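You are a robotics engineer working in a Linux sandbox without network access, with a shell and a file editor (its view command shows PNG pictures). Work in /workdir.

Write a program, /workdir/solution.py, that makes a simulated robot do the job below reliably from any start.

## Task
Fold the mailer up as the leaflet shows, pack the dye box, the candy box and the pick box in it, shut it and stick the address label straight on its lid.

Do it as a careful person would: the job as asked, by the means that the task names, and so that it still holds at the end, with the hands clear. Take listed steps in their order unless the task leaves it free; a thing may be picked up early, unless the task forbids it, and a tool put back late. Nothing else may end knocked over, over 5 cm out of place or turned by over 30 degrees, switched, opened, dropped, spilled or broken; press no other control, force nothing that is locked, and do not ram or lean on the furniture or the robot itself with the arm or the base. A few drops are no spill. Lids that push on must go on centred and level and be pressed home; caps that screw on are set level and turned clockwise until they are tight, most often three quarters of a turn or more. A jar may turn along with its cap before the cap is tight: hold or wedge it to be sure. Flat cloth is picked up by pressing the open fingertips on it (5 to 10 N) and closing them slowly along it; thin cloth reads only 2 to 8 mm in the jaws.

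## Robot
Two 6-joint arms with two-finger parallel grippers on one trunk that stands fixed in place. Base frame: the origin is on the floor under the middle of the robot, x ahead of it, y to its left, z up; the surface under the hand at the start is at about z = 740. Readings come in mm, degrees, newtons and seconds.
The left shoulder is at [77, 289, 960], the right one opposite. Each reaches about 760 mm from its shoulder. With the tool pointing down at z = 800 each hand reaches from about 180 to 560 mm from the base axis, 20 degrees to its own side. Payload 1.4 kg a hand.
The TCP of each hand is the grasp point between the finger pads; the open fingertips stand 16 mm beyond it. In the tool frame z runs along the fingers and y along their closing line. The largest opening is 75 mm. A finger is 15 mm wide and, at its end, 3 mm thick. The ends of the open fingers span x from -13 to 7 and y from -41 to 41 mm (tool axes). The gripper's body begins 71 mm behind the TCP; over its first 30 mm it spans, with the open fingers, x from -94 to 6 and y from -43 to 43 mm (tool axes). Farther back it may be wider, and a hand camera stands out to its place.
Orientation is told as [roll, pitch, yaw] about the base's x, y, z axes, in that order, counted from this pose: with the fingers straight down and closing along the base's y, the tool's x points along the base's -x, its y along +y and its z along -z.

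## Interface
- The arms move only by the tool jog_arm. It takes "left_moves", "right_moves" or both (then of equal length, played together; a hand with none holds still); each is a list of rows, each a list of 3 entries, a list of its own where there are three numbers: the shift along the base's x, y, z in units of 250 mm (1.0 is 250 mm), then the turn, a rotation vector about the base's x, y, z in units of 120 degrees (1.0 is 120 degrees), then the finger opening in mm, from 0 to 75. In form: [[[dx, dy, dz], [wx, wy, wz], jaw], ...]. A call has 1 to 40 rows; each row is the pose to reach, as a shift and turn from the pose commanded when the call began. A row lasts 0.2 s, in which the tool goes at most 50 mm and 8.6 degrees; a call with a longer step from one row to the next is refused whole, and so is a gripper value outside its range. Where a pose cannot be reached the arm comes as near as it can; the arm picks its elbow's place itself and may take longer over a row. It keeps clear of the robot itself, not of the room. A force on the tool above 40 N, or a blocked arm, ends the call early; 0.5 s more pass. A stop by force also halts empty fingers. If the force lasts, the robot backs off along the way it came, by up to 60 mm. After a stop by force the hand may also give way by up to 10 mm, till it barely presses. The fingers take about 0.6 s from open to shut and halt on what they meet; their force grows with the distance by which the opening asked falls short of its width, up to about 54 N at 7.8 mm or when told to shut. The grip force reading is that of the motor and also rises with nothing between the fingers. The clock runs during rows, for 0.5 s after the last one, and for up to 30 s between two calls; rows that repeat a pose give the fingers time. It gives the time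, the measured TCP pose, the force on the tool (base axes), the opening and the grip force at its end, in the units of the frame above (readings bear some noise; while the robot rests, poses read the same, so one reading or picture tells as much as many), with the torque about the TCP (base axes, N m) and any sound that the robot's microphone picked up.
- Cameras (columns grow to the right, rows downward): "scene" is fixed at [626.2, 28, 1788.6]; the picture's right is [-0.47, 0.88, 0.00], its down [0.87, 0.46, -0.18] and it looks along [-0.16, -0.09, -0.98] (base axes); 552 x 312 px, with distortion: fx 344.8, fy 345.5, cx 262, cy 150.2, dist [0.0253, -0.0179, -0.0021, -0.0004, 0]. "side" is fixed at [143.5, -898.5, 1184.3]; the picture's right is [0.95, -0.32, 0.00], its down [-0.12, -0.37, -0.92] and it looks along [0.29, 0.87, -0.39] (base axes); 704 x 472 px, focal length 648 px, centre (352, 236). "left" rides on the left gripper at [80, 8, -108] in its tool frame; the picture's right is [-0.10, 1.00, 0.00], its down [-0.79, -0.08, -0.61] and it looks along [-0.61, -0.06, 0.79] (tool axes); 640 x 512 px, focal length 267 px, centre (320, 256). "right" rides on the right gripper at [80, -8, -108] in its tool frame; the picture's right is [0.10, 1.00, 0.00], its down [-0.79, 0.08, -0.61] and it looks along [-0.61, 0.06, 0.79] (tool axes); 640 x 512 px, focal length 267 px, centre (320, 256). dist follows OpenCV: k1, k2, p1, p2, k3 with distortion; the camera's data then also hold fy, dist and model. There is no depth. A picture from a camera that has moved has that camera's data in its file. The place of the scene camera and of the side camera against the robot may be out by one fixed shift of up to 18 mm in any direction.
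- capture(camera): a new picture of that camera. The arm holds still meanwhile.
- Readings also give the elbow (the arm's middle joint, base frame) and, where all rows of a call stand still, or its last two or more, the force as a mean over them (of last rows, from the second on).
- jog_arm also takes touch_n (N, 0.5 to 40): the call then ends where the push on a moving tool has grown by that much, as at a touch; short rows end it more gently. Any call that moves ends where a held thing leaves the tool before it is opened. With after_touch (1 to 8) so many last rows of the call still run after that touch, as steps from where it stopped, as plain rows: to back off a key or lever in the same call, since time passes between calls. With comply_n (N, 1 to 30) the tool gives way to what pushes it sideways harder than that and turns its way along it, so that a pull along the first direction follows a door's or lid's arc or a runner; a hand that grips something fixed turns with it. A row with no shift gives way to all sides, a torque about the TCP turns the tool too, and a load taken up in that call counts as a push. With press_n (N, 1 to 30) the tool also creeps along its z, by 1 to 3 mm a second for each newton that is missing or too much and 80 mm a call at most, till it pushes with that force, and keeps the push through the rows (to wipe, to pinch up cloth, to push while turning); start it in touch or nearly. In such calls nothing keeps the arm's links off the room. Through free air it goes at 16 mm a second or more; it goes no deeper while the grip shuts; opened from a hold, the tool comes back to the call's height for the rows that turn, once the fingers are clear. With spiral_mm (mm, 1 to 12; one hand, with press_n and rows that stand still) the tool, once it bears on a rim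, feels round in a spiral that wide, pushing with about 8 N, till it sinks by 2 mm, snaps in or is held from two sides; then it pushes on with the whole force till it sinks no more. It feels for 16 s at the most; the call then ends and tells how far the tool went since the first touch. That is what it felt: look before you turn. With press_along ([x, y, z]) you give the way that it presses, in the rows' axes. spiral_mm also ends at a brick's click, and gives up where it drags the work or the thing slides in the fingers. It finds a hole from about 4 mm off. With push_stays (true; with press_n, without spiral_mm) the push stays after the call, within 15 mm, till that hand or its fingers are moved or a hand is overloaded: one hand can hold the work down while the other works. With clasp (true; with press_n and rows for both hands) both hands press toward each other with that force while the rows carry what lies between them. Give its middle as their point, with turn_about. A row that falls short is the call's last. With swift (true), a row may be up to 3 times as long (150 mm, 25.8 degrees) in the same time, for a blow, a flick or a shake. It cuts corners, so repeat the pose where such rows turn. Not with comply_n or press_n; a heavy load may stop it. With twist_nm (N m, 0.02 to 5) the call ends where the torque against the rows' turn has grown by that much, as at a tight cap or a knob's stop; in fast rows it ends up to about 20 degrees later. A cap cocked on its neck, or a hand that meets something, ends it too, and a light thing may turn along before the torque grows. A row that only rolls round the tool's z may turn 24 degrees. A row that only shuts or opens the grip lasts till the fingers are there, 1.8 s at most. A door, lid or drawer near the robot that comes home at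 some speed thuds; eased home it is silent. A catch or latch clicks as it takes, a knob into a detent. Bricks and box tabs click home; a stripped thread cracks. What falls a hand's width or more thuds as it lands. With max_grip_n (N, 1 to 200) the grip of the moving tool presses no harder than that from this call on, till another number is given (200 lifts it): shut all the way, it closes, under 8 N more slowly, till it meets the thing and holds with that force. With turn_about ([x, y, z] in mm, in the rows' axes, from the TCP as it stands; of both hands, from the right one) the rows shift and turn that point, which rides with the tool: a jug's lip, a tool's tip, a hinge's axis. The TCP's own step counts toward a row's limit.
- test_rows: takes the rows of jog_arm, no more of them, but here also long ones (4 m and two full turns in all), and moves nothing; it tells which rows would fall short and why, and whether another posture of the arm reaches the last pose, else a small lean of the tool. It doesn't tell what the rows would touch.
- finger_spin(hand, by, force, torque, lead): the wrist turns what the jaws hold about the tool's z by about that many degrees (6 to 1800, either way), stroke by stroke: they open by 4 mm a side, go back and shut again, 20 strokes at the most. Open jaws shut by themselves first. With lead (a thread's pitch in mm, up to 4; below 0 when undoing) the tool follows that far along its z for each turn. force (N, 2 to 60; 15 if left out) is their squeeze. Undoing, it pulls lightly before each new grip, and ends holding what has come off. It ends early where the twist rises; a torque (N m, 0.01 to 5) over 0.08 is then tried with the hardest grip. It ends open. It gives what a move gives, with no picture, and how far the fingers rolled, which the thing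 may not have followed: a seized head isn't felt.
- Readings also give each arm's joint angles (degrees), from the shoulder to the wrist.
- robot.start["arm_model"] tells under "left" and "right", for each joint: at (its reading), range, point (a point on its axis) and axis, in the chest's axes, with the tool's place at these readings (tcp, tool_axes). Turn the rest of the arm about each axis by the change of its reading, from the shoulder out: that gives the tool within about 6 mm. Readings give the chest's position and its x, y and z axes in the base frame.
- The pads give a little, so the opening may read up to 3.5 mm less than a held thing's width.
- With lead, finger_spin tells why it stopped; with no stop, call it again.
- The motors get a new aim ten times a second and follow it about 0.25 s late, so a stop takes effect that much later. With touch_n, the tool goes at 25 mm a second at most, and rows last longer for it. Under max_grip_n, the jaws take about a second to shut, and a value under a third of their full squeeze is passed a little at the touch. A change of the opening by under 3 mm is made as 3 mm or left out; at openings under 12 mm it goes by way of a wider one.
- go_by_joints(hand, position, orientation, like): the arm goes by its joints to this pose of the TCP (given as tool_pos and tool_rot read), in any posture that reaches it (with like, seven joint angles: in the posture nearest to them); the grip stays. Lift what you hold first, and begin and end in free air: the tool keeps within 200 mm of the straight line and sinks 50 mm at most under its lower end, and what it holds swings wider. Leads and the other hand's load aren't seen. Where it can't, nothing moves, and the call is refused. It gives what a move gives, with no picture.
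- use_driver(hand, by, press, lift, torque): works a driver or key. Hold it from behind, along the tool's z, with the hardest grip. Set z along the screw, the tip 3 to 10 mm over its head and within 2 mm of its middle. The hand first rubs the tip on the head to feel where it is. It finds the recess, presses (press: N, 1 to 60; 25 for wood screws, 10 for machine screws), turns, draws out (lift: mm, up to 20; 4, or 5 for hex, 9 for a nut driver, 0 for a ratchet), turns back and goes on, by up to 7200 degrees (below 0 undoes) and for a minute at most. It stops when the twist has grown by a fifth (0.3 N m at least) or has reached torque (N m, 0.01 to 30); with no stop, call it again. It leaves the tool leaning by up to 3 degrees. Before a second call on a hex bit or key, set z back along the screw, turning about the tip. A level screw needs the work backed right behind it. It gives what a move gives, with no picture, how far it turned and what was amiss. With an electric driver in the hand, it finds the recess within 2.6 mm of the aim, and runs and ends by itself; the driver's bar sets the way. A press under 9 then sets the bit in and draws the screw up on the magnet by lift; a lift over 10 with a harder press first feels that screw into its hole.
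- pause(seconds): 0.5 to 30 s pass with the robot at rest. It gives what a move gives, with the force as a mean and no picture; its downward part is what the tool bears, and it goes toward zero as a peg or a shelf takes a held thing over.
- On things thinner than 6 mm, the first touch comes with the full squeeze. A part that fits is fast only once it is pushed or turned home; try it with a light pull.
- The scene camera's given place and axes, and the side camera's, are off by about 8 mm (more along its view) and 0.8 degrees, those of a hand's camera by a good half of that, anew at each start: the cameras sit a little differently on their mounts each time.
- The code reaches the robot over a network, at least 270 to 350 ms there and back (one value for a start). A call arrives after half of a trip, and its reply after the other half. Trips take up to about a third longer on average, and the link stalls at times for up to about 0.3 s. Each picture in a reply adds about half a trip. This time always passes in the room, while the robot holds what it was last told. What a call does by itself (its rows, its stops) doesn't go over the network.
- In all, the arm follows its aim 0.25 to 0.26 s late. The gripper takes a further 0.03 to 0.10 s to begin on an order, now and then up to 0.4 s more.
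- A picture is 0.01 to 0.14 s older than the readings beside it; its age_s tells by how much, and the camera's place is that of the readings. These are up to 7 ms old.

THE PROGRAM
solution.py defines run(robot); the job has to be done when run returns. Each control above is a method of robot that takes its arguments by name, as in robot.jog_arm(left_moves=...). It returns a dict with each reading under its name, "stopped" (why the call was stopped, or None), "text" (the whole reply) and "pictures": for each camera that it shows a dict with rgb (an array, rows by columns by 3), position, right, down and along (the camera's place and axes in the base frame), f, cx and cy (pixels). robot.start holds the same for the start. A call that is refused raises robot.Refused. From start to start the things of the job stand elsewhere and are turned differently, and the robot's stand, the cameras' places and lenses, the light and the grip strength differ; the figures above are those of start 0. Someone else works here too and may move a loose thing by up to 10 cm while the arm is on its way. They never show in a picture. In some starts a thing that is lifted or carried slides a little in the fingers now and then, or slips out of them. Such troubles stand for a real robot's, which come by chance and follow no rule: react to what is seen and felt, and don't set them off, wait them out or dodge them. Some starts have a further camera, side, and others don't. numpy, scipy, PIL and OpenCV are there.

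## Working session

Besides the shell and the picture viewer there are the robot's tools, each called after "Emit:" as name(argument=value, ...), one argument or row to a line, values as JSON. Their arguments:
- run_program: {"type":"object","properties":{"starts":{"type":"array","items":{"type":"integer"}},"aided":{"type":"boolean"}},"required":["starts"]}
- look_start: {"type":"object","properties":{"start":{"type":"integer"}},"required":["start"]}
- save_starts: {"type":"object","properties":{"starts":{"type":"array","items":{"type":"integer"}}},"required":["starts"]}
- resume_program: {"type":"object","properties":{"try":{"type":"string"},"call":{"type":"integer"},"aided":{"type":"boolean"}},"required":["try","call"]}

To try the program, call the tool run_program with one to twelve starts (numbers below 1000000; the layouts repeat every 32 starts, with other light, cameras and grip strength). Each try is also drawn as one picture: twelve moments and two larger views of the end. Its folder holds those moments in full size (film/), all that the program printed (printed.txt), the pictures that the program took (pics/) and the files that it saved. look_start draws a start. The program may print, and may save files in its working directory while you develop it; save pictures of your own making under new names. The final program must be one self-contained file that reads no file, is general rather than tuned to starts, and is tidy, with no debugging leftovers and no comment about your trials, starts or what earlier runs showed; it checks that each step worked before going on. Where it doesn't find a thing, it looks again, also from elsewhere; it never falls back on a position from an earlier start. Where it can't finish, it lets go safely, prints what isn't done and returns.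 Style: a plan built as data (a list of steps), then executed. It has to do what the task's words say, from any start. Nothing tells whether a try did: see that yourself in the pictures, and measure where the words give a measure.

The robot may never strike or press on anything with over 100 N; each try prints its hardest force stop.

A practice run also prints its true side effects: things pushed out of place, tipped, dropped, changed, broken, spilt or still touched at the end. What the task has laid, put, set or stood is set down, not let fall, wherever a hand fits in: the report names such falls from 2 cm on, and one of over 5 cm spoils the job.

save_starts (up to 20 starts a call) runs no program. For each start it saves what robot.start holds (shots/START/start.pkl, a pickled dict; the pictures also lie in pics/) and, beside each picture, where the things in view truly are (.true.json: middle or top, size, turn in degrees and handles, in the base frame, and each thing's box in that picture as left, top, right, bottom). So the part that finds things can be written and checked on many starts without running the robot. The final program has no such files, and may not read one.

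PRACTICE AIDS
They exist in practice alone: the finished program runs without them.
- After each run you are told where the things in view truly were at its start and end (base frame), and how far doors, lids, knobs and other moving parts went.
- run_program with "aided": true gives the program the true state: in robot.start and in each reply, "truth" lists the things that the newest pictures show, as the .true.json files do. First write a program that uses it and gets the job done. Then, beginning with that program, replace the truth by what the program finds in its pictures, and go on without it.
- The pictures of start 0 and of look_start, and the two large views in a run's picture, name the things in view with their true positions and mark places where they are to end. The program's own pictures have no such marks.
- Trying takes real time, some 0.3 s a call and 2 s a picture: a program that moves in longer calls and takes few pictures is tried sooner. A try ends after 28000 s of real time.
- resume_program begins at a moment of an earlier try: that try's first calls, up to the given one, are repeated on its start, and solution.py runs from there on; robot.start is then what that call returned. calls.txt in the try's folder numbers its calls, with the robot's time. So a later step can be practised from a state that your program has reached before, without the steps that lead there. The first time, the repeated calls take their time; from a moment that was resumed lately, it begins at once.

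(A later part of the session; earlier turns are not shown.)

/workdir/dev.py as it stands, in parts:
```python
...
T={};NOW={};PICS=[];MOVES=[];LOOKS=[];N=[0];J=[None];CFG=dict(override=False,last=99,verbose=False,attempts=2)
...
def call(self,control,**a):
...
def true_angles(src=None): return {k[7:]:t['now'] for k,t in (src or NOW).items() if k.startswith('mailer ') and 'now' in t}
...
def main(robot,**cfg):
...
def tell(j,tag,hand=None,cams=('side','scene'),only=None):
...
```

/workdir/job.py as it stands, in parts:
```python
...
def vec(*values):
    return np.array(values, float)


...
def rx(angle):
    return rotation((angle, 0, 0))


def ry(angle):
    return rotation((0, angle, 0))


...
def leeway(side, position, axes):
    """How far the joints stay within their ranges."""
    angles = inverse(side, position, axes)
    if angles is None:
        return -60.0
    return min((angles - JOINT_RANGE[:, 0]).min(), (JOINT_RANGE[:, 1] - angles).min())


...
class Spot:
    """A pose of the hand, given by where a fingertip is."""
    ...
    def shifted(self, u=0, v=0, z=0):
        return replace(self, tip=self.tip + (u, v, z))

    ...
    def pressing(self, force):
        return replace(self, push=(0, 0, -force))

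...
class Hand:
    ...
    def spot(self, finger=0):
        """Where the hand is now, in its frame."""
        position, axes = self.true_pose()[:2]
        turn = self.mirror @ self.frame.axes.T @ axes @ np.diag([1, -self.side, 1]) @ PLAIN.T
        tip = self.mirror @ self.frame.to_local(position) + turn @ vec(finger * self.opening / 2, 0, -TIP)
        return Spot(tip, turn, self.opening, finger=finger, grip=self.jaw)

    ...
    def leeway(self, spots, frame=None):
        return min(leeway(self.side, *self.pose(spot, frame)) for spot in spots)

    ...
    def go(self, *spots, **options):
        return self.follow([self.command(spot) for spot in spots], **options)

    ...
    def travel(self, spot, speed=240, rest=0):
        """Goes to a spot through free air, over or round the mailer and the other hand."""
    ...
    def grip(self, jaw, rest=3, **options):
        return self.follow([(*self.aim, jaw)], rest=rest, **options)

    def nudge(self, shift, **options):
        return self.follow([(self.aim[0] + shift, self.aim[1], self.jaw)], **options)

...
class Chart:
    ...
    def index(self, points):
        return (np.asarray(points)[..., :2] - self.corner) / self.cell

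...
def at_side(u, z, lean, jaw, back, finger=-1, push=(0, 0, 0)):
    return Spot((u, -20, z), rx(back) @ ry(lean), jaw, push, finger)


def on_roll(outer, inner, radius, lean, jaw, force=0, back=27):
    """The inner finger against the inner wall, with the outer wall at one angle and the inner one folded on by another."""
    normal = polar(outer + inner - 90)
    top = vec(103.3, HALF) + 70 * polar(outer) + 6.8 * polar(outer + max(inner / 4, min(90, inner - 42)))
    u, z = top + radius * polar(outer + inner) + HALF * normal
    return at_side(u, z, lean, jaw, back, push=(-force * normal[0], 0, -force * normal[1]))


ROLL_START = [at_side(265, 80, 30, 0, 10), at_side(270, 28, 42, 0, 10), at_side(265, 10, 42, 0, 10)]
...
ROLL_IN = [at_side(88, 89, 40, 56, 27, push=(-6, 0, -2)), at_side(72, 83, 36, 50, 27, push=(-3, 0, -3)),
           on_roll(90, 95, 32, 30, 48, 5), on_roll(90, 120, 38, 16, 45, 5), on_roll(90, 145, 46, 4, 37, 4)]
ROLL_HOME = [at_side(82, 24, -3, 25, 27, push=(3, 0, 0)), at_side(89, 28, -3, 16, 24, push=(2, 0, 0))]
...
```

View /workdir/v/a.png

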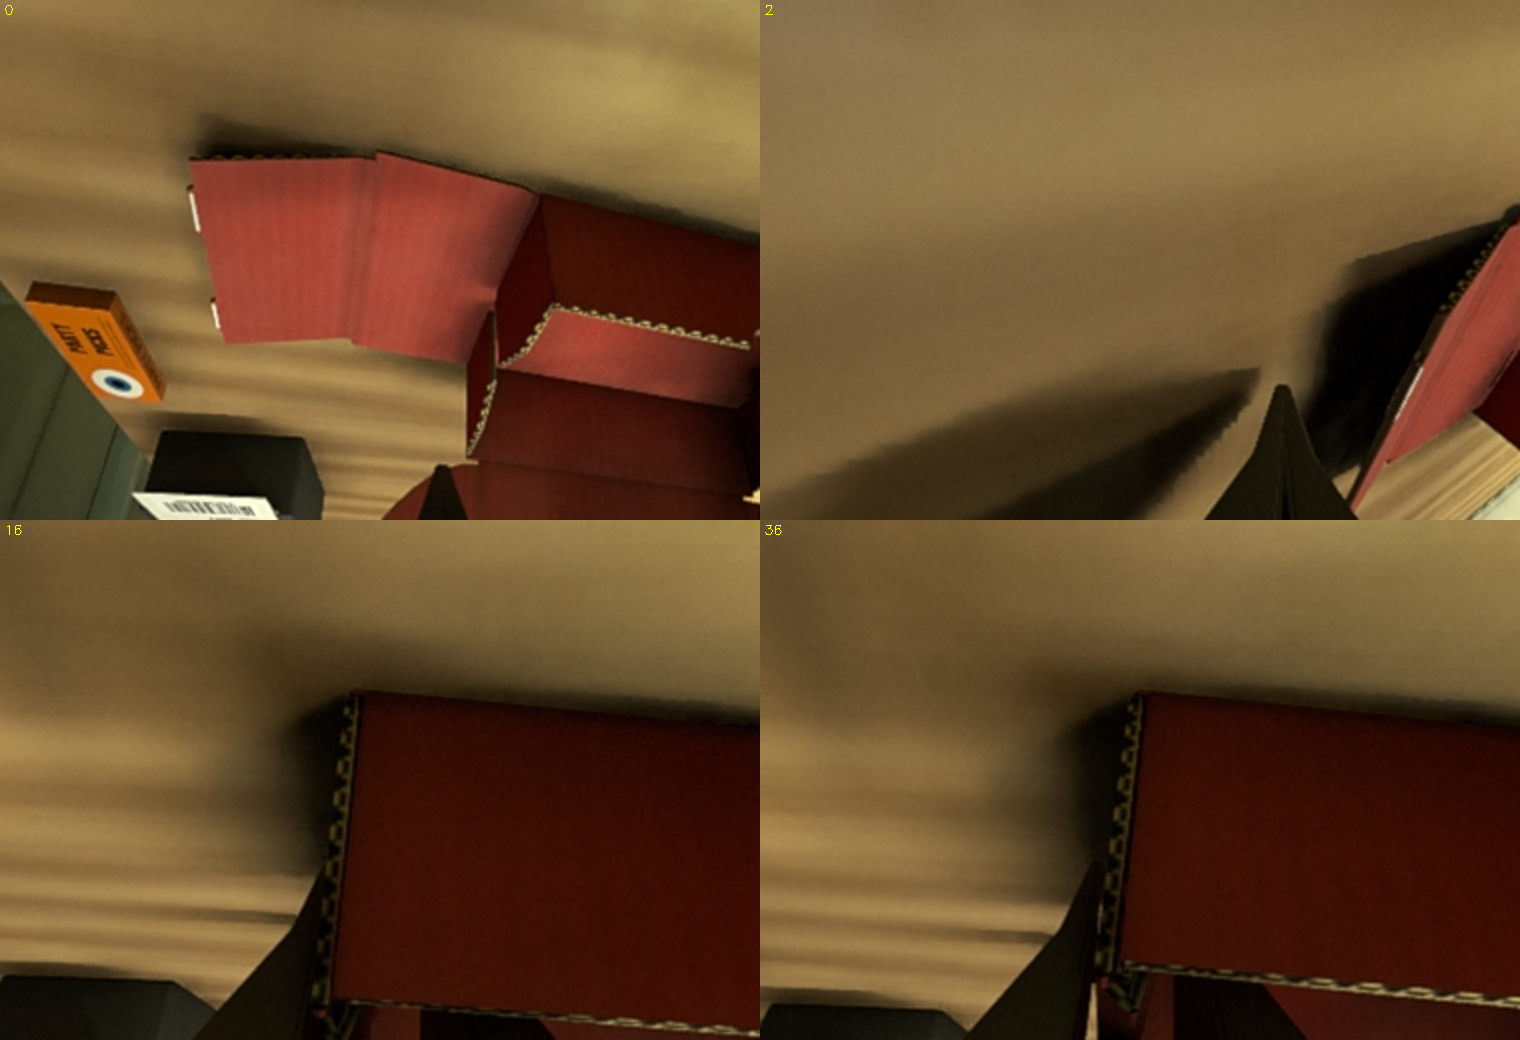

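```bash
cd /workdir; cat > exp.py <<'E'
import dev,job,traceback
from dev import *
def say(tag,hand,heard=''):
    tell(J[0],'  %s %s'%(tag,'CLICK'*heard.count('click')),hand,('side','scene') if hand.side>0 else ('side',),[hand.name+' '+n for n in('outer','wall top','inner')])
def palm(z,jaw=11,force=0): return Spot((100,22,z),ry(-1)@rx(45),jaw).pressing(force)
def roll(hand):
    print('leeway',hand.leeway([palm(34)]),hand.leeway([palm(12)]))
    hand.travel(ROLL_START[0])
    hand.go(ROLL_START[1])
    hand.go(ROLL_START[2], speed=60, rest=2)
    hand.go(at_side(225,10,42,0,10),at_side(200,13,42,0,10),speed=60,rest=1);say('in2',hand)
    hand.go(on_roll(15,35,20,42,0,0,10),on_roll(30,35,22,42,0,3,14),speed=60)
    hand.go(on_roll(60, 36, 34, 42, 0, 4, 18), on_roll(86, 42, 40, 42, 30, 5, 22),speed=60,rest=1);say('up86',hand)
    hand.go(on_roll(90, 70, 42, 36, 48, 5),on_roll(90, 95, 42, 30, 48, 5),*ROLL_IN[3:],speed=40,rest=1);say('r145',hand)
    heard=hand.go(*ROLL_HOME, speed=20, rest=1);say('home',hand,heard)
    heard += hand.go(palm(34,14), speed=30, rest=1);say('lean',hand,heard)
    heard += hand.go(palm(34), speed=30, rest=2);say('jaw',hand,heard)
    for z,f in ((26,0),(20,3),(16,8),(14,15),(14,22),(14,28)):
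        if 'click' not in heard: heard += hand.go(palm(z,11,f), speed=20, rest=3);say('down %d %d'%(z,f),hand,heard)
    heard += hand.go(palm(30,20), speed=20, rest=3);say('open20',hand,heard)
    if 'click' not in heard: raise RuntimeError('stop')
    return 2
job.roll=roll
def run(robot): dev.main(robot,override=True,attempts=1,verbose=True,last=12)
E
```

```text
(no output)
```

Emit:
resume_program(
  try="114_start18",
  call=406,
  aided=true,
)

```text
start 18: the program ran to its end; ended at 999 s after 97 calls; force stops 3, the hardest at 50 N; side effects: none; picture: runs/123_start18/film.png
truly, at the start (base frame, mm): mailer middle [354.0, -52.0, 741.0], turned -74.0 degrees; dye box middle [370.0, 246.0, 748.0], turned -12.0 degrees; mailer inside top [357.0, -51.0, 743.0], turned -74.0 degrees; candy box middle [491.0, 242.0, 748.0], turned -127.0 degrees; pick box middle [468.0, -352.0, 748.0], turned 160.0 degrees; address label middle [573.0, -320.0, 815.0], turned -86.0 degrees; mailer left outer wall middle [315.0, 81.0, 741.0], turned to -0.0 degrees (shut 90.0, open 0.0); mailer left wall top middle [305.0, 118.0, 741.0], turned to 0.0 degrees (shut 90.0, open 0.0); mailer left inner wall middle [294.0, 154.0, 741.0], turned to 0.0 degrees (shut 90.0, open 0.0); mailer left back ear middle [408.0, 95.0, 741.0], turned to 0.0 degrees (shut 90.0, open 0.0); mailer left front ear middle [230.0, 43.0, 741.0], turned to -0.0 degrees (shut 90.0, open 0.0); mailer back wall middle [444.0, -27.0, 741.0], turned to -0.0 degrees (shut 90.0, open 0.0); mailer front wall middle [263.0, -78.0, 741.0], turned to 0.0 degrees (shut 90.0, open 0.0); mailer left lid wing middle [500.0, 112.0, 741.0], turned to 0.0 degrees (shut 90.0, open 0.0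); mailer lid middle [533.0, -1.0, 741.0], turned to -0.0 degrees (shut 90.0, open 0.0); mailer right outer wall middle [392.0, -186.0, 741.0], turned to -0.0 degrees (shut 90.0, open 0.0)
truly, at the end (base frame, mm): mailer middle [418.0, -40.0, 780.0], turned -92.0 degrees; dye box middle [302.0, 287.0, 748.0], turned -90.0 degrees; candy box middle [482.0, 262.0, 748.0], turned 150.0 degrees; pick box middle [455.0, -374.0, 748.0], turned 178.0 degrees; address label middle [573.0, -320.0, 815.0], turned -86.0 degrees; fresh egg middle [318.0, 406.0, 772.0], turned -90.0 degrees; fresh egg middle [390.0, 406.0, 772.0], turned -90.0 degrees; fresh egg middle [318.0, 468.0, 772.0], turned -90.0 degrees; mailer right wall top middle [446.0, -195.0, 820.0], turned to 33.1 degrees (shut 90.0, open 0.0); pulp tray middle [354.0, 468.0, 749.0], turned -90.0 degrees; mailer right inner wall middle [460.0, -166.0, 835.0], turned to 73.1 degrees (shut 90.0, open 0.0); mailer right front ear middle [410.0, -142.0, 829.0], turned to 84.3 degrees (shut 90.0, open 0.0); mailer right outer wall middle [429.0, -168.0, 799.0], turned to 44.8 degrees (shut 90.0, open 0.0); fresh egg middle [318.0, 530.0, 772.0], turned -90.0 degrees; mailer left inner wall middle [434.0, 173.0, 789.0], turned to 18.0 degrees (shut 90.0, open 0.0); mailer left wall top middle [425.0, 137.0, 781.0], turned to 0.6 degrees (shut 90.0, open 0.0)
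truly, parts that move: mailer left outer wall turns from 90 (shut) to 0 (open) degrees: -0 at the start, -0 to 1.1 on the way, 0.4 at the end; mailer left wall top turns from 90 (shut) to 0 (open) degrees: 0 at the start, 0 to 0.8 on the way, 0.6 at the end; mailer left inner wall turns from 90 (shut) to 0 (open) degrees: 0 at the start, 0 to 18.1 on the way, 18 at the end; mailer left back ear turns from 90 (shut) to 0 (open) degrees: 0 at the start, 0 to 97.8 on the way, 87.3 at the end; mailer left front ear turns from 90 (shut) to 0 (open) degrees: -0 at the start, -0 to 87.5 on the way, 85.5 at the end; mailer back wall turns from 90 (shut) to 0 (open) degrees: -0 at the start, -0 to 88.3 on the way, 38.8 at the end; mailer front wall turns from 90 (shut) to 0 (open) degrees: 0 at the start, 0 to 86.6 on the way, 86.6 at the end; mailer left lid wing turns from 90 (shut) to 0 (open) degrees: 0 at the start, 0 to 1.1 on the way, 1 at the end
96.0 RIW=137 ROW=90 RWT=10
  home  p4 tip [ 96.2 -15.7  30.2] jaw 14.6 F [1. 1. 2.] M [396.0, -34.0, 741.0] -96.0 RIW=126 ROW=90 RWT=46
  lean  p5 tip [97.7 12.  27.2] jaw 13.2 F [-2.  2.  1.] M [408.0, -35.0, 742.0] -91.0 RIW=123 ROW=90 RWT=52
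  jaw  p6 tip [98.2 13.1 27.4] jaw 12.0 F [-1.  2.  1.] M [408.0, -35.0, 742.0] -91.0 RIW=122 ROW=90 RWT=54
  down 26 0  p7 tip [97.  17.2 26.4] jaw 11.9 F [ 2. -1.  1.] M [409.0, -35.0, 741.0] -91.0 RIW=122 ROW=90 RWT=56
  down 20 3  p8 tip [98.3 21.6 21.1] jaw 11.6 F [-3.  1. 10.] M [409.0, -35.0, 741.0] -91.0 RIW=120 ROW=90 RWT=58
  down 16 8  p9 tip [97.6 23.  17.6] jaw 11.6 F [-4. -3. 16.] M [409.0, -35.0, 741.0] -91.0 RIW=120 ROW=90 RWT=59
  down 14 15  p10 tip [97.8 21.5 14. ] jaw 11.5 F [-4. -3. 28.] M [409.0, -35.0, 741.0] -91.0 RIW=120 ROW=90 RWT=59
  down 14 22  p11 tip [98.8 20.  12.1] jaw 11.6 F [-6. -3. 28.] M [409.0, -35.0, 741.0] -91.0 RIW=120 ROW=90 RWT=59
While rolling the right wall: the right hand was stopped: stopped in row 5 (right hand): the force on the tool passed its limit at 40 N (the readings are from after the stop); the commanded pose is now the measured one
   look 12 n 451 share 0.65 ROW 54/nan RWT 51/nan RIW 52/74
leeway 37.42033910034368 36.952530003964796
  in2  p13 tip [203.3 -16.7  19.8] jaw 0.0 F [ 2. -1. -1.] M [405.0, -37.0, 741.0] -93.0 RIW=74 ROW=52 RWT=33
  up86  p14 tip [ 96.4 -15.6 109.2] jaw 30.0 F [ 4. -1. -1.] M [405.0, -37.0, 741.0] -93.0 RIW=74 ROW=52 RWT=33
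While rolling the right wall: the right hand was stopped: stopped in row 9 (right hand): the force on the tool passed its limit at 50 N (the readings are from after the stop); the commanded pose is now the measured one
   look 15 n 472 share 0.63 ROW 54/nan RWT 41/nan RIW 73/74
leeway 37.31843225581744 36.85584771814419
  in2  p16 tip [206.2  -6.3  21.8] jaw 0.0 F [ 3. -1. -2.] M [406.0, -37.0, 742.0] -93.0 RIW=74 ROW=50 RWT=33
  up86  p17 tip [ 96.4  -6.7 111.2] jaw 30.0 F [ 4. -0. -1.] M [406.0, -37.0, 741.0] -93.0 RIW=74 ROW=50 RWT=33
While rolling the right wall: the right hand was stopped: stopped in row 12 (right hand): the force on the tool passed its limit at 47 N (the readings are from after the stop); the commanded pose is now the measured one
Could not roll the right wall: the right wall does not click home
   n 490 ['fold_right_wall:1776', 'roll_wall:1755']
FAILED 11 n 501 RuntimeError('step') []
end M 404,-48,-93 d-14,-8,-1 LIW=18 LBE=94 RIW=73 RWT=33 ROW=45 RBE=88 RFE=84 LFE=82 BW=88 FW=86 real 292
```

```bash
cd /workdir; cat > exp.py <<'E'
import dev,job,traceback
from dev import *
_ta=dev.true_angles
def say(tag,hand,heard=''):
    j=J[0];a={}
    for c in (('side','scene') if hand.side>0 else ('side',)):
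        j.rig.call('capture',camera=c);a.update(true_angles())
    sp=hand.spot();g=[a.get(hand.name+' '+n,np.nan) for n in('outer wall','wall top','inner wall')]
    print('  ',tag,'CLICK'*heard.count('click'),'p%d'%(len(PICS)-1),'tip',sp.tip.round(1),'jaw %.1f'%hand.opening,'F',vec(*j.rig.last[hand.name+'_contact_force']).round(),T['mailer']['centre'],T['mailer']['yaw'],g,'sum %.1f'%(g[1]+g[2]))
def palm(z,jaw=11,force=0,grip=None): return Spot((104.7-jaw/2,15,z),rx(45),jaw,grip=grip).pressing(force)
def roll(hand):
    hand.travel(ROLL_START[0])
    hand.go(ROLL_START[1])
    hand.go(ROLL_START[2], speed=60, rest=2)
    hand.go(at_side(225,10,42,0,10),at_side(200,13,42,0,10),speed=60,rest=1)
    hand.go(on_roll(15,35,20,42,0,0,10),on_roll(30,35,22,42,0,3,14),speed=60)
    hand.go(on_roll(60, 36, 34, 42, 0, 4, 18), on_roll(86, 42, 40, 42, 30, 5, 22),speed=60,rest=1)
    hand.go(on_roll(90, 70, 42, 36, 48, 5),on_roll(90, 95, 42, 30, 48, 5,32).shifted(v=12),on_roll(90, 120, 38, 16, 48, 5,40).shifted(v=28), on_roll(90, 145, 46, 4, 42, 4,45).shifted(v=35),speed=40,rest=1);say('r145',hand)
    heard=hand.go(palm(34,30), speed=30, rest=2);say('jaw30',hand,heard)
    heard+=hand.go(palm(34,22), speed=30, rest=2);say('jaw22',hand,heard)
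    heard+=hand.go(palm(34,16), speed=30, rest=2);say('jaw16',hand,heard)
    for z,f in ((26,0),(22,4),(20,10),(18,16)):
        heard += hand.go(palm(z,16,f), speed=20, rest=3);say('down %d %d'%(z,f),hand,heard)
    heard+=hand.go(palm(20,13,10), speed=30, rest=3);say('jaw13',hand,heard)
    heard+=hand.go(palm(20,10,10,0), speed=30, rest=8,max_grip_n=7);say('shut7',hand,heard)
    if 'click' not in heard: heard+=hand.go(palm(20,10,10,0), speed=30, rest=4,max_grip_n=25);say('shut25',hand,heard)
    if 'click' not in heard: heard+=hand.go(palm(18,10,18,0), speed=30, rest=4);say('press',hand,heard)
    heard += hand.go(palm(30,20), speed=20, rest=3,max_grip_n=200);say('open20',hand,heard)
    if 'click' not in heard: raise RuntimeError('stop')
    return 2
job.roll=roll
def run(robot): dev.main(robot,override=True,attempts=1,verbose=True,last=12)
E
```

```text
(no output)
```

Emit:
resume_program(
  try="114_start18",
  call=406,
  aided=true,
)

```text
start 18: the program ran to its end; ended at 887 s after 39 calls; force stops 0; side effects: pk box left back ear is still touched; pk box right side is still touched; pk box right inner is still touched; pk box left front ear is still touched; picture: runs/124_start18/film.png
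truly, at the start (base frame, mm): mailer middle [354.0, -52.0, 741.0], turned -74.0 degrees; dye box middle [370.0, 246.0, 748.0], turned -12.0 degrees; mailer inside top [357.0, -51.0, 743.0], turned -74.0 degrees; candy box middle [491.0, 242.0, 748.0], turned -127.0 degrees; pick box middle [468.0, -352.0, 748.0], turned 160.0 degrees; address label middle [573.0, -320.0, 815.0], turned -86.0 degrees; mailer left outer wall middle [315.0, 81.0, 741.0], turned to -0.0 degrees (shut 90.0, open 0.0); mailer left wall top middle [305.0, 118.0, 741.0], turned to 0.0 degrees (shut 90.0, open 0.0); mailer left inner wall middle [294.0, 154.0, 741.0], turned to 0.0 degrees (shut 90.0, open 0.0); mailer left back ear middle [408.0, 95.0, 741.0], turned to 0.0 degrees (shut 90.0, open 0.0); mailer left front ear middle [230.0, 43.0, 741.0], turned to -0.0 degrees (shut 90.0, open 0.0); mailer back wall middle [444.0, -27.0, 741.0], turned to -0.0 degrees (shut 90.0, open 0.0); mailer front wall middle [263.0, -78.0, 741.0], turned to 0.0 degrees (shut 90.0, open 0.0); mailer left lid wing middle [500.0, 112.0, 741.0], turned to 0.0 degrees (shut 90.0, open 0.0); mailer lid middle [533.0, -1.0, 741.0], turned to -0.0 degrees (shut 90.0, open 0.0); mailer right outer wall middle [392.0, -186.0, 741.0], turned to -0.0 degrees (shut 90.0, open 0.0)
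truly, at the end (base frame, mm): mailer middle [399.0, -36.0, 742.0], turned -95.0 degrees; dye box middle [302.0, 287.0, 748.0], turned -90.0 degrees; candy box middle [482.0, 262.0, 748.0], turned 150.0 degrees; pick box middle [455.0, -374.0, 748.0], turned 178.0 degrees; address label middle [573.0, -320.0, 815.0], turned -86.0 degrees; mailer right inner wall middle [391.0, -127.0, 783.0], turned to 112.6 degrees (shut 90.0, open 0.0); mailer right outer wall middle [390.0, -139.0, 778.0], turned to 89.6 degrees (shut 90.0, open 0.0); mailer left back ear middle [442.0, 58.0, 776.0], turned to 96.3 degrees (shut 90.0, open 0.0); mailer right front ear middle [356.0, -133.0, 778.0], turned to 89.5 degrees (shut 90.0, open 0.0); mailer right wall top middle [390.0, -136.0, 815.0], turned to 55.8 degrees (shut 90.0, open 0.0); mailer left front ear middle [373.0, 69.0, 777.0], turned to 84.7 degrees (shut 90.0, open 0.0); mailer left outer wall middle [411.0, 102.0, 742.0], turned to 0.6 degrees (shut 90.0, open 0.0); mailer left wall top middle [414.0, 140.0, 742.0], turned to 0.8 degrees (shut 90.0, open 0.0); mailer back wall middle [459.0, -41.0, 777.0], turned to 87.6 degrees (shut 90.0, open 0.0); mailer left lid wing middle [473.0, 77.0, 869.0], turned to 1.1 degrees (shut 90.0, open 0.0); mailer front wall middle [338.0, -31.0, 777.0], turned to 86.2 degrees (shut 90.0, open 0.0)
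truly, parts that move: mailer left outer wall turns from 90 (shut) to 0 (open) degrees: -0 at the start, -0 to 1 on the way, 0.6 at the end; mailer left wall top turns from 90 (shut) to 0 (open) degrees: 0 at the start, 0 to 0.8 on the way, 0.8 at the end; mailer left inner wall turns from 90 (shut) to 0 (open) degrees: 0 at the start, 0 to 18.1 on the way, 18.1 at the end; mailer left back ear turns from 90 (shut) to 0 (open) degrees: 0 at the start, 0 to 98.4 on the way, 96.3 at the end; mailer left front ear turns from 90 (shut) to 0 (open) degrees: -0 at the start, -0 to 87.4 on the way, 84.7 at the end; mailer back wall turns from 90 (shut) to 0 (open) degrees: -0 at the start, -0 to 88.2 on the way, 87.6 at the end; mailer front wall turns from 90 (shut) to 0 (open) degrees: 0 at the start, 0 to 86.2 on the way, 86.2 at the end; mailer left lid wing turns from 90 (shut) to 0 (open) degrees: 0 at the start, 0 to 1.1 on the way, 1.1 at the end
resumed 114_start18_11_406_829.6.pkl dt 0.4
   look 0 n 411 share 0.70 
   r145  p1 tip [91.  10.1 30.2] jaw 42.3 F [-3.  1.  2.] [395.0, -35.0, 741.0] -96.0 [90.4, 9.8, 140.8] sum 150.6
   jaw30  p2 tip [87.9 11.6 32.3] jaw 28.3 F [-2. -3.  1.] [397.0, -36.0, 742.0] -96.0 [90.4, 17.5, 137.5] sum 155.0
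   jaw22  p3 tip [92.6 12.9 32. ] jaw 21.1 F [-0.  1. -1.] [397.0, -36.0, 742.0] -96.0 [90.4, 31.6, 131.6] sum 163.2
   jaw16  p4 tip [96.2 14.  32.1] jaw 16.2 F [ 1.  3. -2.] [397.0, -36.0, 742.0] -96.0 [90.3, 45.1, 125.2] sum 170.3
   down 26 0  p5 tip [95.4 15.6 27.5] jaw 16.0 F [-0. -0.  6.] [398.0, -36.0, 741.0] -95.0 [90.4, 45.8, 125.2] sum 171.0
   down 22 4  p6 tip [95.8 16.3 24. ] jaw 16.0 F [-3. -1. 14.] [398.0, -36.0, 741.0] -95.0 [90.3, 47.8, 124.1] sum 171.9
   down 20 10  p7 tip [95.6 15.9 22.4] jaw 15.8 F [-6. -0. 23.] [398.0, -36.0, 741.0] -95.0 [89.9, 56.1, 116.3] sum 172.4
   down 18 16  p8 tip [96.8 15.1 19.8] jaw 15.8 F [-5. -0. 28.] [398.0, -36.0, 741.0] -95.0 [89.7, 62.7, 110.0] sum 172.7
   jaw13  p9 tip [97.7 17.2 22.3] jaw 12.0 F [-6. -1. 18.] [398.0, -36.0, 741.0] -95.0 [89.8, 69.5, 107.8] sum 177.3
   shut7  p10 tip [97.9 16.8 22.2] jaw 8.7 F [-5. -2. 16.] [398.0, -36.0, 741.0] -95.0 [90.0, 70.6, 109.5] sum 180.1
   shut25  p11 tip [97.9 16.8 22.2] jaw 8.7 F [-4. -3. 15.] [398.0, -36.0, 741.0] -95.0 [90.0, 70.7, 109.4] sum 180.1
   press  p12 tip [99.6 15.7 19.7] jaw 8.5 F [-5.  1. 28.] [398.0, -36.0, 741.0] -95.0 [89.9, 70.5, 109.6] sum 180.1
   open20  p13 tip [92.7 13.1 27.7] jaw 19.7 F [ 1.  0. -3.] [399.0, -36.0, 742.0] -95.0 [89.6, 55.9, 112.6] sum 168.5
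FAILED 11 n 443 RuntimeError('stop') ['fold_right_wall:1776', 'roll_wall:1744', 'roll:29']
end M 389,-40,-97 d-10,-4,-2 LIW=18 LBE=96 RIW=113 RWT=56 ROW=90 RBE=90 RFE=90 LFE=85 BW=88 FW=86 real 142
```

```bash
cd /workdir; cat runs/124*/printed.txt
```

```text
resumed 114_start18_11_406_829.6.pkl dt 0.4
   look 0 n 411 share 0.70 
   r145  p1 tip [91.  10.1 30.2] jaw 42.3 F [-3.  1.  2.] [395.0, -35.0, 741.0] -96.0 [90.4, 9.8, 140.8] sum 150.6
   jaw30  p2 tip [87.9 11.6 32.3] jaw 28.3 F [-2. -3.  1.] [397.0, -36.0, 742.0] -96.0 [90.4, 17.5, 137.5] sum 155.0
   jaw22  p3 tip [92.6 12.9 32. ] jaw 21.1 F [-0.  1. -1.] [397.0, -36.0, 742.0] -96.0 [90.4, 31.6, 131.6] sum 163.2
   jaw16  p4 tip [96.2 14.  32.1] jaw 16.2 F [ 1.  3. -2.] [397.0, -36.0, 742.0] -96.0 [90.3, 45.1, 125.2] sum 170.3
   down 26 0  p5 tip [95.4 15.6 27.5] jaw 16.0 F [-0. -0.  6.] [398.0, -36.0, 741.0] -95.0 [90.4, 45.8, 125.2] sum 171.0
   down 22 4  p6 tip [95.8 16.3 24. ] jaw 16.0 F [-3. -1. 14.] [398.0, -36.0, 741.0] -95.0 [90.3, 47.8, 124.1] sum 171.9
   down 20 10  p7 tip [95.6 15.9 22.4] jaw 15.8 F [-6. -0. 23.] [398.0, -36.0, 741.0] -95.0 [89.9, 56.1, 116.3] sum 172.4
   down 18 16  p8 tip [96.8 15.1 19.8] jaw 15.8 F [-5. -0. 28.] [398.0, -36.0, 741.0] -95.0 [89.7, 62.7, 110.0] sum 172.7
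   jaw13  p9 tip [97.7 17.2 22.3] jaw 12.0 F [-6. -1. 18.] [398.0, -36.0, 741.0] -95.0 [89.8, 69.5, 107.8] sum 177.3
   shut7  p10 tip [97.9 16.8 22.2] jaw 8.7 F [-5. -2. 16.] [398.0, -36.0, 741.0] -95.0 [90.0, 70.6, 109.5] sum 180.1
   shut25  p11 tip [97.9 16.8 22.2] jaw 8.7 F [-4. -3. 15.] [398.0, -36.0, 741.0] -95.0 [90.0, 70.7, 109.4] sum 180.1
   press  p12 tip [99.6 15.7 19.7] jaw 8.5 F [-5.  1. 28.] [398.0, -36.0, 741.0] -95.0 [89.9, 70.5, 109.6] sum 180.1
   open20  p13 tip [92.7 13.1 27.7] jaw 19.7 F [ 1.  0. -3.] [399.0, -36.0, 742.0] -95.0 [89.6, 55.9, 112.6] sum 168.5
FAILED 11 n 443 RuntimeError('stop') ['fold_right_wall:1776', 'roll_wall:1744', 'roll:29']
end M 389,-40,-97 d-10,-4,-2 LIW=18 LBE=96 RIW=113 RWT=56 ROW=90 RBE=90 RFE=90 LFE=85 BW=88 FW=86 real 142
```

```bash
cd /workdir; python3 - <<'E'
s=open('exp.py').read()
a=s.index("    hand.go(on_roll(90, 70");b=s.index("    if 'click' not in heard: raise")
s=s[:a]+'''    hand.go(on_roll(90, 70, 42, 36, 48, 5),on_roll(90, 95, 42, 30, 48, 5,34).shifted(v=18),on_roll(90, 120, 38, 16, 48, 5,44).shifted(v=38), on_roll(90, 145, 42, 4, 42, 4,50).shifted(v=46),speed=40,rest=1)
    heard=hand.go(palm(40,30),palm(39,16), speed=30, rest=2);say('jaw16',hand,heard)
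    heard+=hand.go(palm(38,10,0,0), speed=30, rest=8,max_grip_n=4);say('shut4',hand,heard)
    for f in (10,18,24,30):
        if heard.count('click')<2: heard += hand.grip(0,rest=10,press_n=f,press_along=DOWN,push_stays=True);say('press %d'%f,hand,heard)
    for jaw in (13,0):
        if heard.count('click')<2: heard += hand.grip(jaw,rest=10,press_n=30,press_along=DOWN,push_stays=True,max_grip_n=9);say('jaw %d'%jaw,hand,heard)
    hand.nudge((0,0,14),speed=40,rest=1);say('up',hand,heard)
    hand.grip(20,max_grip_n=200);say('open20',hand,heard)
'''+s[b:]
s=s.replace("(104.7-jaw/2,15,z),rx(45)","(104.7-jaw/2,27,z),rx(50)")
open('exp.py','w').write(s)
E
```

```text
(no output)
```

Emit:
resume_program(
  try="114_start18",
  call=406,
  aided=true,
)

```text
start 18: the program ran to its end; ended at 992 s after 81 calls; force stops 3, the hardest at 48 N; side effects: none; picture: runs/125_start18/film.png
truly, at the start (base frame, mm): mailer middle [354.0, -52.0, 741.0], turned -74.0 degrees; dye box middle [370.0, 246.0, 748.0], turned -12.0 degrees; mailer inside top [357.0, -51.0, 743.0], turned -74.0 degrees; candy box middle [491.0, 242.0, 748.0], turned -127.0 degrees; pick box middle [468.0, -352.0, 748.0], turned 160.0 degrees; address label middle [573.0, -320.0, 815.0], turned -86.0 degrees; mailer left outer wall middle [315.0, 81.0, 741.0], turned to -0.0 degrees (shut 90.0, open 0.0); mailer left wall top middle [305.0, 118.0, 741.0], turned to 0.0 degrees (shut 90.0, open 0.0); mailer left inner wall middle [294.0, 154.0, 741.0], turned to 0.0 degrees (shut 90.0, open 0.0); mailer left back ear middle [408.0, 95.0, 741.0], turned to 0.0 degrees (shut 90.0, open 0.0); mailer left front ear middle [230.0, 43.0, 741.0], turned to -0.0 degrees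 (shut 90.0, open 0.0); mailer back wall middle [444.0, -27.0, 741.0], turned to -0.0 degrees (shut 90.0, open 0.0); mailer front wall middle [263.0, -78.0, 741.0], turned to 0.0 degrees (shut 90.0, open 0.0); mailer left lid wing middle [500.0, 112.0, 741.0], turned to 0.0 degrees (shut 90.0, open 0.0); mailer lid middle [533.0, -1.0, 741.0], turned to -0.0 degrees (shut 90.0, open 0.0); mailer right outer wall middle [392.0, -186.0, 741.0], turned to -0.0 degrees (shut 90.0, open 0.0)
truly, at the end (base frame, mm): mailer middle [428.0, -30.0, 780.0], turned -86.0 degrees; dye box middle [302.0, 287.0, 748.0], turned -90.0 degrees; candy box middle [482.0, 262.0, 748.0], turned 150.0 degrees; pick box middle [455.0, -374.0, 748.0], turned 178.0 degrees; address label middle [573.0, -320.0, 815.0], turned -86.0 degrees; fresh egg middle [318.0, 406.0, 772.0], turned -90.0 degrees; fresh egg middle [390.0, 406.0, 772.0], turned -90.0 degrees; fresh egg middle [318.0, 468.0, 772.0], turned -90.0 degrees; pulp tray middle [354.0, 468.0, 749.0], turned -90.0 degrees; mailer left inner wall middle [421.0, 183.0, 789.0], turned to 18.1 degrees (shut 90.0, open 0.0); mailer right wall top middle [475.0, -177.0, 823.0], turned to 34.1 degrees (shut 90.0, open 0.0); fresh egg middle [318.0, 530.0, 772.0], turned -90.0 degrees; mailer right front ear middle [431.0, -132.0, 829.0], turned to 85.8 degrees (shut 90.0, open 0.0); mailer right outer wall middle [454.0, -155.0, 800.0], turned to 49.2 degrees (shut 90.0, open 0.0); mailer right inner wall middle [483.0, -144.0, 835.0], turned to 75.2 degrees (shut 90.0, open 0.0); mailer left wall top middle [416.0, 146.0, 780.0], turned to 0.7 degrees (shut 90.0, open 0.0)
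truly, parts that move: mailer left outer wall turns from 90 (shut) to 0 (open) degrees: -0 at the start, -0 to 1.3 on the way, 0.3 at the end; mailer left wall top turns from 90 (shut) to 0 (open) degrees: 0 at the start, 0 to 0.8 on the way, 0.7 at the end; mailer left inner wall turns from 90 (shut) to 0 (open) degrees: 0 at the start, 0 to 18.1 on the way, 18.1 at the end; mailer left back ear turns from 90 (shut) to 0 (open) degrees: 0 at the start, 0 to 98.2 on the way, 87.3 at the end; mailer left front ear turns from 90 (shut) to 0 (open) degrees: -0 at the start, -0 to 87.4 on the way, 84.2 at the end; mailer back wall turns from 90 (shut) to 0 (open) degrees: -0 at the start, -0 to 88.3 on the way, 37.8 at the end; mailer front wall turns from 90 (shut) to 0 (open) degrees: 0 at the start, 0 to 87.4 on the way, 85.3 at the end; mailer left lid wing turns from 90 (shut) to 0 (open) degrees: 0 at the start, 0 to 1.1 on the way, 1 at the end
resumed 114_start18_11_406_829.6.pkl dt 0.4
   look 0 n 411 share 0.73 
   jaw16  p1 tip [96.  24.1 36.3] jaw 15.7 F [ 0.  1. -1.] [398.0, -37.0, 743.0] -95.0 [90.3, 44.6, 125.5] sum 170.1
   shut4  p2 tip [99.4 24.3 35.9] jaw 8.5 F [1. 1. 0.] [398.0, -37.0, 743.0] -95.0 [90.4, 57.4, 122.0] sum 179.4
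   press 10  p3 tip [98.1 32.7 32.2] jaw 9.0 F [-7.  0. 11.] [403.0, -36.0, 741.0] -93.0 [90.4, 59.4, 120.2] sum 179.6
   press 18  p4 tip [97.  35.9 32.3] jaw 9.1 F [-4. -1.  6.] [404.0, -36.0, 741.0] -92.0 [90.4, 60.2, 119.4] sum 179.6
While rolling the right wall: the right hand was stopped: stopped in row 5 (right hand): the force on the tool passed its limit at 48 N (the readings are from after the stop); the commanded pose is now the measured one
   look 5 n 439 share 0.66 ROW 56/nan RWT 46/nan RIW 63/76
While rolling the right wall: the right hand was stopped: stopped in row 8 (right hand): the force on the tool passed its limit at 46 N (the readings are from after the stop); the commanded pose is now the measured one
   look 6 n 458 share 0.46 ROW 54/nan RWT 0/nan RIW 39/76
While rolling the right wall: the right hand was stopped: stopped in row 8 (right hand): the force on the tool passed its limit at 46 N (the readings are from after the stop); the commanded pose is now the measured one
Could not roll the right wall: the right wall does not click home
   n 474 ['fold_right_wall:1776', 'roll_wall:1755']
FAILED 11 n 485 RuntimeError('step') []
end M 409,-38,-91 d-19,-8,-5 LIW=18 LBE=93 RIW=75 RWT=60 ROW=49 RBE=90 RFE=86 LFE=81 BW=88 FW=87 real 275
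```

```bash
cd /workdir; cat runs/125*/printed.txt
```

```text
resumed 114_start18_11_406_829.6.pkl dt 0.4
   look 0 n 411 share 0.73 
   jaw16  p1 tip [96.  24.1 36.3] jaw 15.7 F [ 0.  1. -1.] [398.0, -37.0, 743.0] -95.0 [90.3, 44.6, 125.5] sum 170.1
   shut4  p2 tip [99.4 24.3 35.9] jaw 8.5 F [1. 1. 0.] [398.0, -37.0, 743.0] -95.0 [90.4, 57.4, 122.0] sum 179.4
   press 10  p3 tip [98.1 32.7 32.2] jaw 9.0 F [-7.  0. 11.] [403.0, -36.0, 741.0] -93.0 [90.4, 59.4, 120.2] sum 179.6
   press 18  p4 tip [97.  35.9 32.3] jaw 9.1 F [-4. -1.  6.] [404.0, -36.0, 741.0] -92.0 [90.4, 60.2, 119.4] sum 179.6
While rolling the right wall: the right hand was stopped: stopped in row 5 (right hand): the force on the tool passed its limit at 48 N (the readings are from after the stop); the commanded pose is now the measured one
   look 5 n 439 share 0.66 ROW 56/nan RWT 46/nan RIW 63/76
While rolling the right wall: the right hand was stopped: stopped in row 8 (right hand): the force on the tool passed its limit at 46 N (the readings are from after the stop); the commanded pose is now the measured one
   look 6 n 458 share 0.46 ROW 54/nan RWT 0/nan RIW 39/76
While rolling the right wall: the right hand was stopped: stopped in row 8 (right hand): the force on the tool passed its limit at 46 N (the readings are from after the stop); the commanded pose is now the measured one
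Could not roll the right wall: the right wall does not click home
   n 474 ['fold_right_wall:1776', 'roll_wall:1755']
FAILED 11 n 485 RuntimeError('step') []
end M 409,-38,-91 d-19,-8,-5 LIW=18 LBE=93 RIW=75 RWT=60 ROW=49 RBE=90 RFE=86 LFE=81 BW=88 FW=87 real 275
```

```bash
cd /workdir; python3 - <<'E'
s=open('exp.py').read()
a=s.index("    for f in (10,18,24,30)");b=s.index("    if 'click' not in heard: raise")
s=s[:a]+'''    heard+=hand.go(palm(32,10,4,0), speed=30, rest=2);say('touch',hand,heard)
    z=32
    for k in range(8):
        F=J[0].rig.last[hand.name+'_contact_force'][2]
        if heard.count('click')>1 or F>33: break
        z-=min(3,(36-F)/5);heard+=hand.go(palm(z,10,min(14,6+4*k),0), speed=20, rest=3);say('press %.1f'%z,hand,heard)
    if 'click' not in heard: heard+=hand.grip(0,rest=25);say('wait',hand,heard)
    if 'click' not in heard: heard+=hand.grip(12.5,rest=5);say('jaw12',hand,heard)
    if 'click' not in heard: heard+=hand.grip(0,rest=10,max_grip_n=9);say('shut9',hand,heard)
    hand.go(palm(40,10,0,0), speed=30, rest=1);say('up',hand,heard)
    hand.grip(20,max_grip_n=200);say('open20',hand,heard)
'''+s[b:]
s=s.replace("job.roll=roll","""def roll2(hand):
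    try: return roll(hand)
    except Trouble as t: raise RuntimeError(str(t))
job.roll=roll2""")
open('exp.py','w').write(s)
E
```

```text
(no output)
```

Emit:
resume_program(
  try="114_start18",
  call=406,
  aided=true,
)

```text
start 18: the program ran to its end; ended at 968 s after 96 calls; force stops 0; side effects: pk box right side is still touched; pk box right inner is still touched; pk box left inner is still touched; picture: runs/126_start18/film.png
truly, at the start (base frame, mm): mailer middle [354.0, -52.0, 741.0], turned -74.0 degrees; dye box middle [370.0, 246.0, 748.0], turned -12.0 degrees; mailer inside top [357.0, -51.0, 743.0], turned -74.0 degrees; candy box middle [491.0, 242.0, 748.0], turned -127.0 degrees; pick box middle [468.0, -352.0, 748.0], turned 160.0 degrees; address label middle [573.0, -320.0, 815.0], turned -86.0 degrees; mailer left outer wall middle [315.0, 81.0, 741.0], turned to -0.0 degrees (shut 90.0, open 0.0); mailer left wall top middle [305.0, 118.0, 741.0], turned to 0.0 degrees (shut 90.0, open 0.0); mailer left inner wall middle [294.0, 154.0, 741.0], turned to 0.0 degrees (shut 90.0, open 0.0); mailer left back ear middle [408.0, 95.0, 741.0], turned to 0.0 degrees (shut 90.0, open 0.0); mailer left front ear middle [230.0, 43.0, 741.0], turned to -0.0 degrees (shut 90.0, open 0.0); mailer back wall middle [444.0, -27.0, 741.0], turned to -0.0 degrees (shut 90.0, open 0.0); mailer front wall middle [263.0, -78.0, 741.0], turned to 0.0 degrees (shut 90.0, open 0.0); mailer left lid wing middle [500.0, 112.0, 741.0], turned to 0.0 degrees (shut 90.0, open 0.0); mailer lid middle [533.0, -1.0, 741.0], turned to -0.0 degrees (shut 90.0, open 0.0); mailer right outer wall middle [392.0, -186.0, 741.0], turned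 to -0.0 degrees (shut 90.0, open 0.0)
truly, at the end (base frame, mm): mailer middle [400.0, -36.0, 743.0], turned -96.0 degrees; dye box middle [302.0, 287.0, 748.0], turned -90.0 degrees; candy box middle [482.0, 262.0, 748.0], turned 150.0 degrees; pick box middle [455.0, -374.0, 748.0], turned 178.0 degrees; address label middle [573.0, -320.0, 815.0], turned -86.0 degrees; mailer left inner wall middle [409.0, 55.0, 785.0], turned to 111.7 degrees (shut 90.0, open 0.0); mailer left outer wall middle [410.0, 67.0, 780.0], turned to 89.6 degrees (shut 90.0, open 0.0); mailer right front ear middle [357.0, -133.0, 777.0], turned to 89.5 degrees (shut 90.0, open 0.0); mailer left back ear middle [443.0, 60.0, 779.0], turned to 89.5 degrees (shut 90.0, open 0.0); mailer left wall top middle [410.0, 63.0, 817.0], turned to 57.8 degrees (shut 90.0, open 0.0); mailer right wall top middle [390.0, -137.0, 813.0], turned to 78.9 degrees (shut 90.0, open 0.0); mailer right inner wall middle [391.0, -133.0, 779.0], turned to 101.4 degrees (shut 90.0, open 0.0); mailer right outer wall middle [390.0, -139.0, 777.0], turned to 89.7 degrees (shut 90.0, open 0.0); mailer left front ear middle [376.0, 66.0, 780.0], turned to 89.5 degrees (shut 90.0, open 0.0); mailer left lid wing middle [474.0, 73.0, 873.0], turned to 1.0 degrees (shut 90.0, open 0.0); mailer front wall middle [340.0, -31.0, 778.0], turned to 87.8 degrees (shut 90.0, open 0.0)
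truly, parts that move: mailer left outer wall turns from 90 (shut) to 0 (open) degrees: -0 at the start, -0 to 90.4 on the way, 89.6 at the end; mailer left wall top turns from 90 (shut) to 0 (open) degrees: 0 at the start, 0 to 70.3 on the way, 57.8 at the end; mailer left inner wall turns from 90 (shut) to 0 (open) degrees: 0 at the start, 0 to 140.5 on the way, 111.7 at the end; mailer left back ear turns from 90 (shut) to 0 (open) degrees: 0 at the start, 0 to 97.9 on the way, 89.5 at the end; mailer left front ear turns from 90 (shut) to 0 (open) degrees: -0 at the start, -0 to 90 on the way, 89.5 at the end; mailer back wall turns from 90 (shut) to 0 (open) degrees: -0 at the start, -0 to 88.3 on the way, 88.1 at the end; mailer front wall turns from 90 (shut) to 0 (open) degrees: 0 at the start, 0 to 89.3 on the way, 87.8 at the end; mailer left lid wing turns from 90 (shut) to 0 (open) degrees: 0 at the start, 0 to 1.1 on the way, 1 at the end
 [-6. -1. 20.] [399.0, -36.0, 741.0] -94.0 [90.2, 65.7, 114.2] sum 179.9
   press 23.0 CLICKCLICK p6 tip [99.4 26.2 24.3] jaw 9.5 F [-10.  -2.  28.] [399.0, -36.0, 741.0] -94.0 [89.7, 80.3, 100.0] sum 180.3
   up CLICKCLICK p7 tip [99.9 22.8 34.9] jaw 9.5 F [ 2.  3. -2.] [397.0, -37.0, 744.0] -96.0 [89.7, 80.4, 99.9] sum 180.3
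   open20 CLICKCLICK p8 tip [99.9 24.9 37. ] jaw 20.4 F [ 2.  1. -2.] [397.0, -37.0, 744.0] -96.0 [89.7, 79.1, 100.2] sum 179.3
11 fold_right_wall n437 t882 M 389,-39,-97 d-8,-2,-1 LBE=97 RIW=100 RWT=79 ROW=90
   look 9 n 439 share 0.63 
   look 10 n 451 share 0.62 
   jaw16  p12 tip [96.  22.5 34.4] jaw 16.4 F [ 1. -3. -0.] [399.0, -37.0, 743.0] -95.0 [90.3, 44.0, 125.7] sum 169.7
   shut4  p14 tip [97.  23.4 35.1] jaw 15.8 F [ 1. -2. -0.] [400.0, -37.0, 744.0] -95.0 [90.4, 44.2, 125.9] sum 170.1
   touch  p16 tip [97.3 23.3 29.5] jaw 9.9 F [-2. -1.  3.] [400.0, -39.0, 742.0] -96.0 [90.4, 56.7, 122.8] sum 179.5
   press 29.0  p18 tip [98.2 23.4 28.1] jaw 8.3 F [-6.  2. 14.] [399.0, -40.0, 742.0] -96.0 [90.4, 58.3, 121.2] sum 179.5
   press 26.0  p20 tip [96.5 25.  26.7] jaw 8.3 F [-11.   5.  22.] [401.0, -41.0, 742.0] -97.0 [90.4, 59.1, 120.5] sum 179.6
   press 23.3  p22 tip [97.1 24.  23.5] jaw 8.3 F [-9.  2. 29.] [401.0, -41.0, 742.0] -97.0 [90.4, 59.4, 120.2] sum 179.6
   press 21.9  p24 tip [97.6 23.8 21.5] jaw 8.3 F [-12.   3.  31.] [401.0, -41.0, 742.0] -97.0 [90.4, 59.5, 120.1] sum 179.6
   press 20.9  p26 tip [97.5 24.1 21.4] jaw 8.3 F [-10.   1.  32.] [401.0, -41.0, 742.0] -97.0 [90.4, 59.6, 120.0] sum 179.6
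   press 20.0  p28 tip [97.1 24.1 21.2] jaw 8.3 F [-12.   4.  34.] [401.0, -41.0, 742.0] -97.0 [90.4, 59.8, 119.8] sum 179.6
   wait  p30 tip [96.9 24.9 21.5] jaw 8.3 F [-7.  2. 34.] [402.0, -42.0, 742.0] -97.0 [90.3, 60.1, 119.5] sum 179.6
   jaw12  p32 tip [94.9 26.6 22.4] jaw 12.5 F [-9.  3. 29.] [402.0, -42.0, 742.0] -97.0 [89.7, 70.3, 106.0] sum 176.3
   shut9  p34 tip [94.5 27.5 23.1] jaw 10.6 F [-9.  4. 29.] [402.0, -42.0, 742.0] -97.0 [90.1, 69.2, 108.7] sum 177.9
   up  p36 tip [99.2 23.8 34.4] jaw 9.2 F [ 0.  0. -4.] [400.0, -37.0, 744.0] -96.0 [90.1, 67.6, 112.3] sum 179.9
   open20  p38 tip [98.2 24.9 35.7] jaw 20.2 F [ 1. -3. -3.] [400.0, -36.0, 743.0] -96.0 [89.6, 58.0, 111.7] sum 169.7
FAILED 12 n 500 RuntimeError('stop') ['fold_left_wall:1789', 'roll_wall:1744', 'roll2:35', 'roll:32']
end M 394,-41,-95 d-6,-5,1 LIW=112 LBE=90 LWT=58 LOW=90 RIW=101 RWT=79 ROW=90 RBE=90 RFE=90 LFE=90 BW=88 FW=88 real 317
```

```bash
cd /workdir; head -12 runs/126*/printed.txt
```

```text
resumed 114_start18_11_406_829.6.pkl dt 0.4
   look 0 n 411 share 0.70 
   jaw16  p1 tip [95.8 22.3 35.2] jaw 15.5 F [ 1. -0. -2.] [397.0, -36.0, 743.0] -95.0 [90.4, 43.2, 126.8] sum 170.0
   shut4  p2 tip [96.8 23.9 34.9] jaw 15.1 F [0. 4. 1.] [398.0, -36.0, 743.0] -95.0 [90.4, 45.1, 125.7] sum 170.8
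   touch  p3 tip [96.8 24.8 30.7] jaw 14.8 F [-3. -0.  6.] [398.0, -36.0, 741.0] -95.0 [90.4, 46.5, 125.0] sum 171.5
   press 29.0  p4 tip [99.1 26.2 28.5] jaw 9.5 F [-5.  0. 11.] [399.0, -36.0, 741.0] -95.0 [90.4, 58.2, 120.7] sum 178.9
   press 26.0  p5 tip [99.1 25.8 26.8] jaw 9.2 F [-6. -1. 20.] [399.0, -36.0, 741.0] -94.0 [90.2, 65.7, 114.2] sum 179.9
   press 23.0 CLICKCLICK p6 tip [99.4 26.2 24.3] jaw 9.5 F [-10.  -2.  28.] [399.0, -36.0, 741.0] -94.0 [89.7, 80.3, 100.0] sum 180.3
   up CLICKCLICK p7 tip [99.9 22.8 34.9] jaw 9.5 F [ 2.  3. -2.] [397.0, -37.0, 744.0] -96.0 [89.7, 80.4, 99.9] sum 180.3
   open20 CLICKCLICK p8 tip [99.9 24.9 37. ] jaw 20.4 F [ 2.  1. -2.] [397.0, -37.0, 744.0] -96.0 [89.7, 79.1, 100.2] sum 179.3
11 fold_right_wall n437 t882 M 389,-39,-97 d-8,-2,-1 LBE=97 RIW=100 RWT=79 ROW=90
   look 9 n 439 share 0.63 
```

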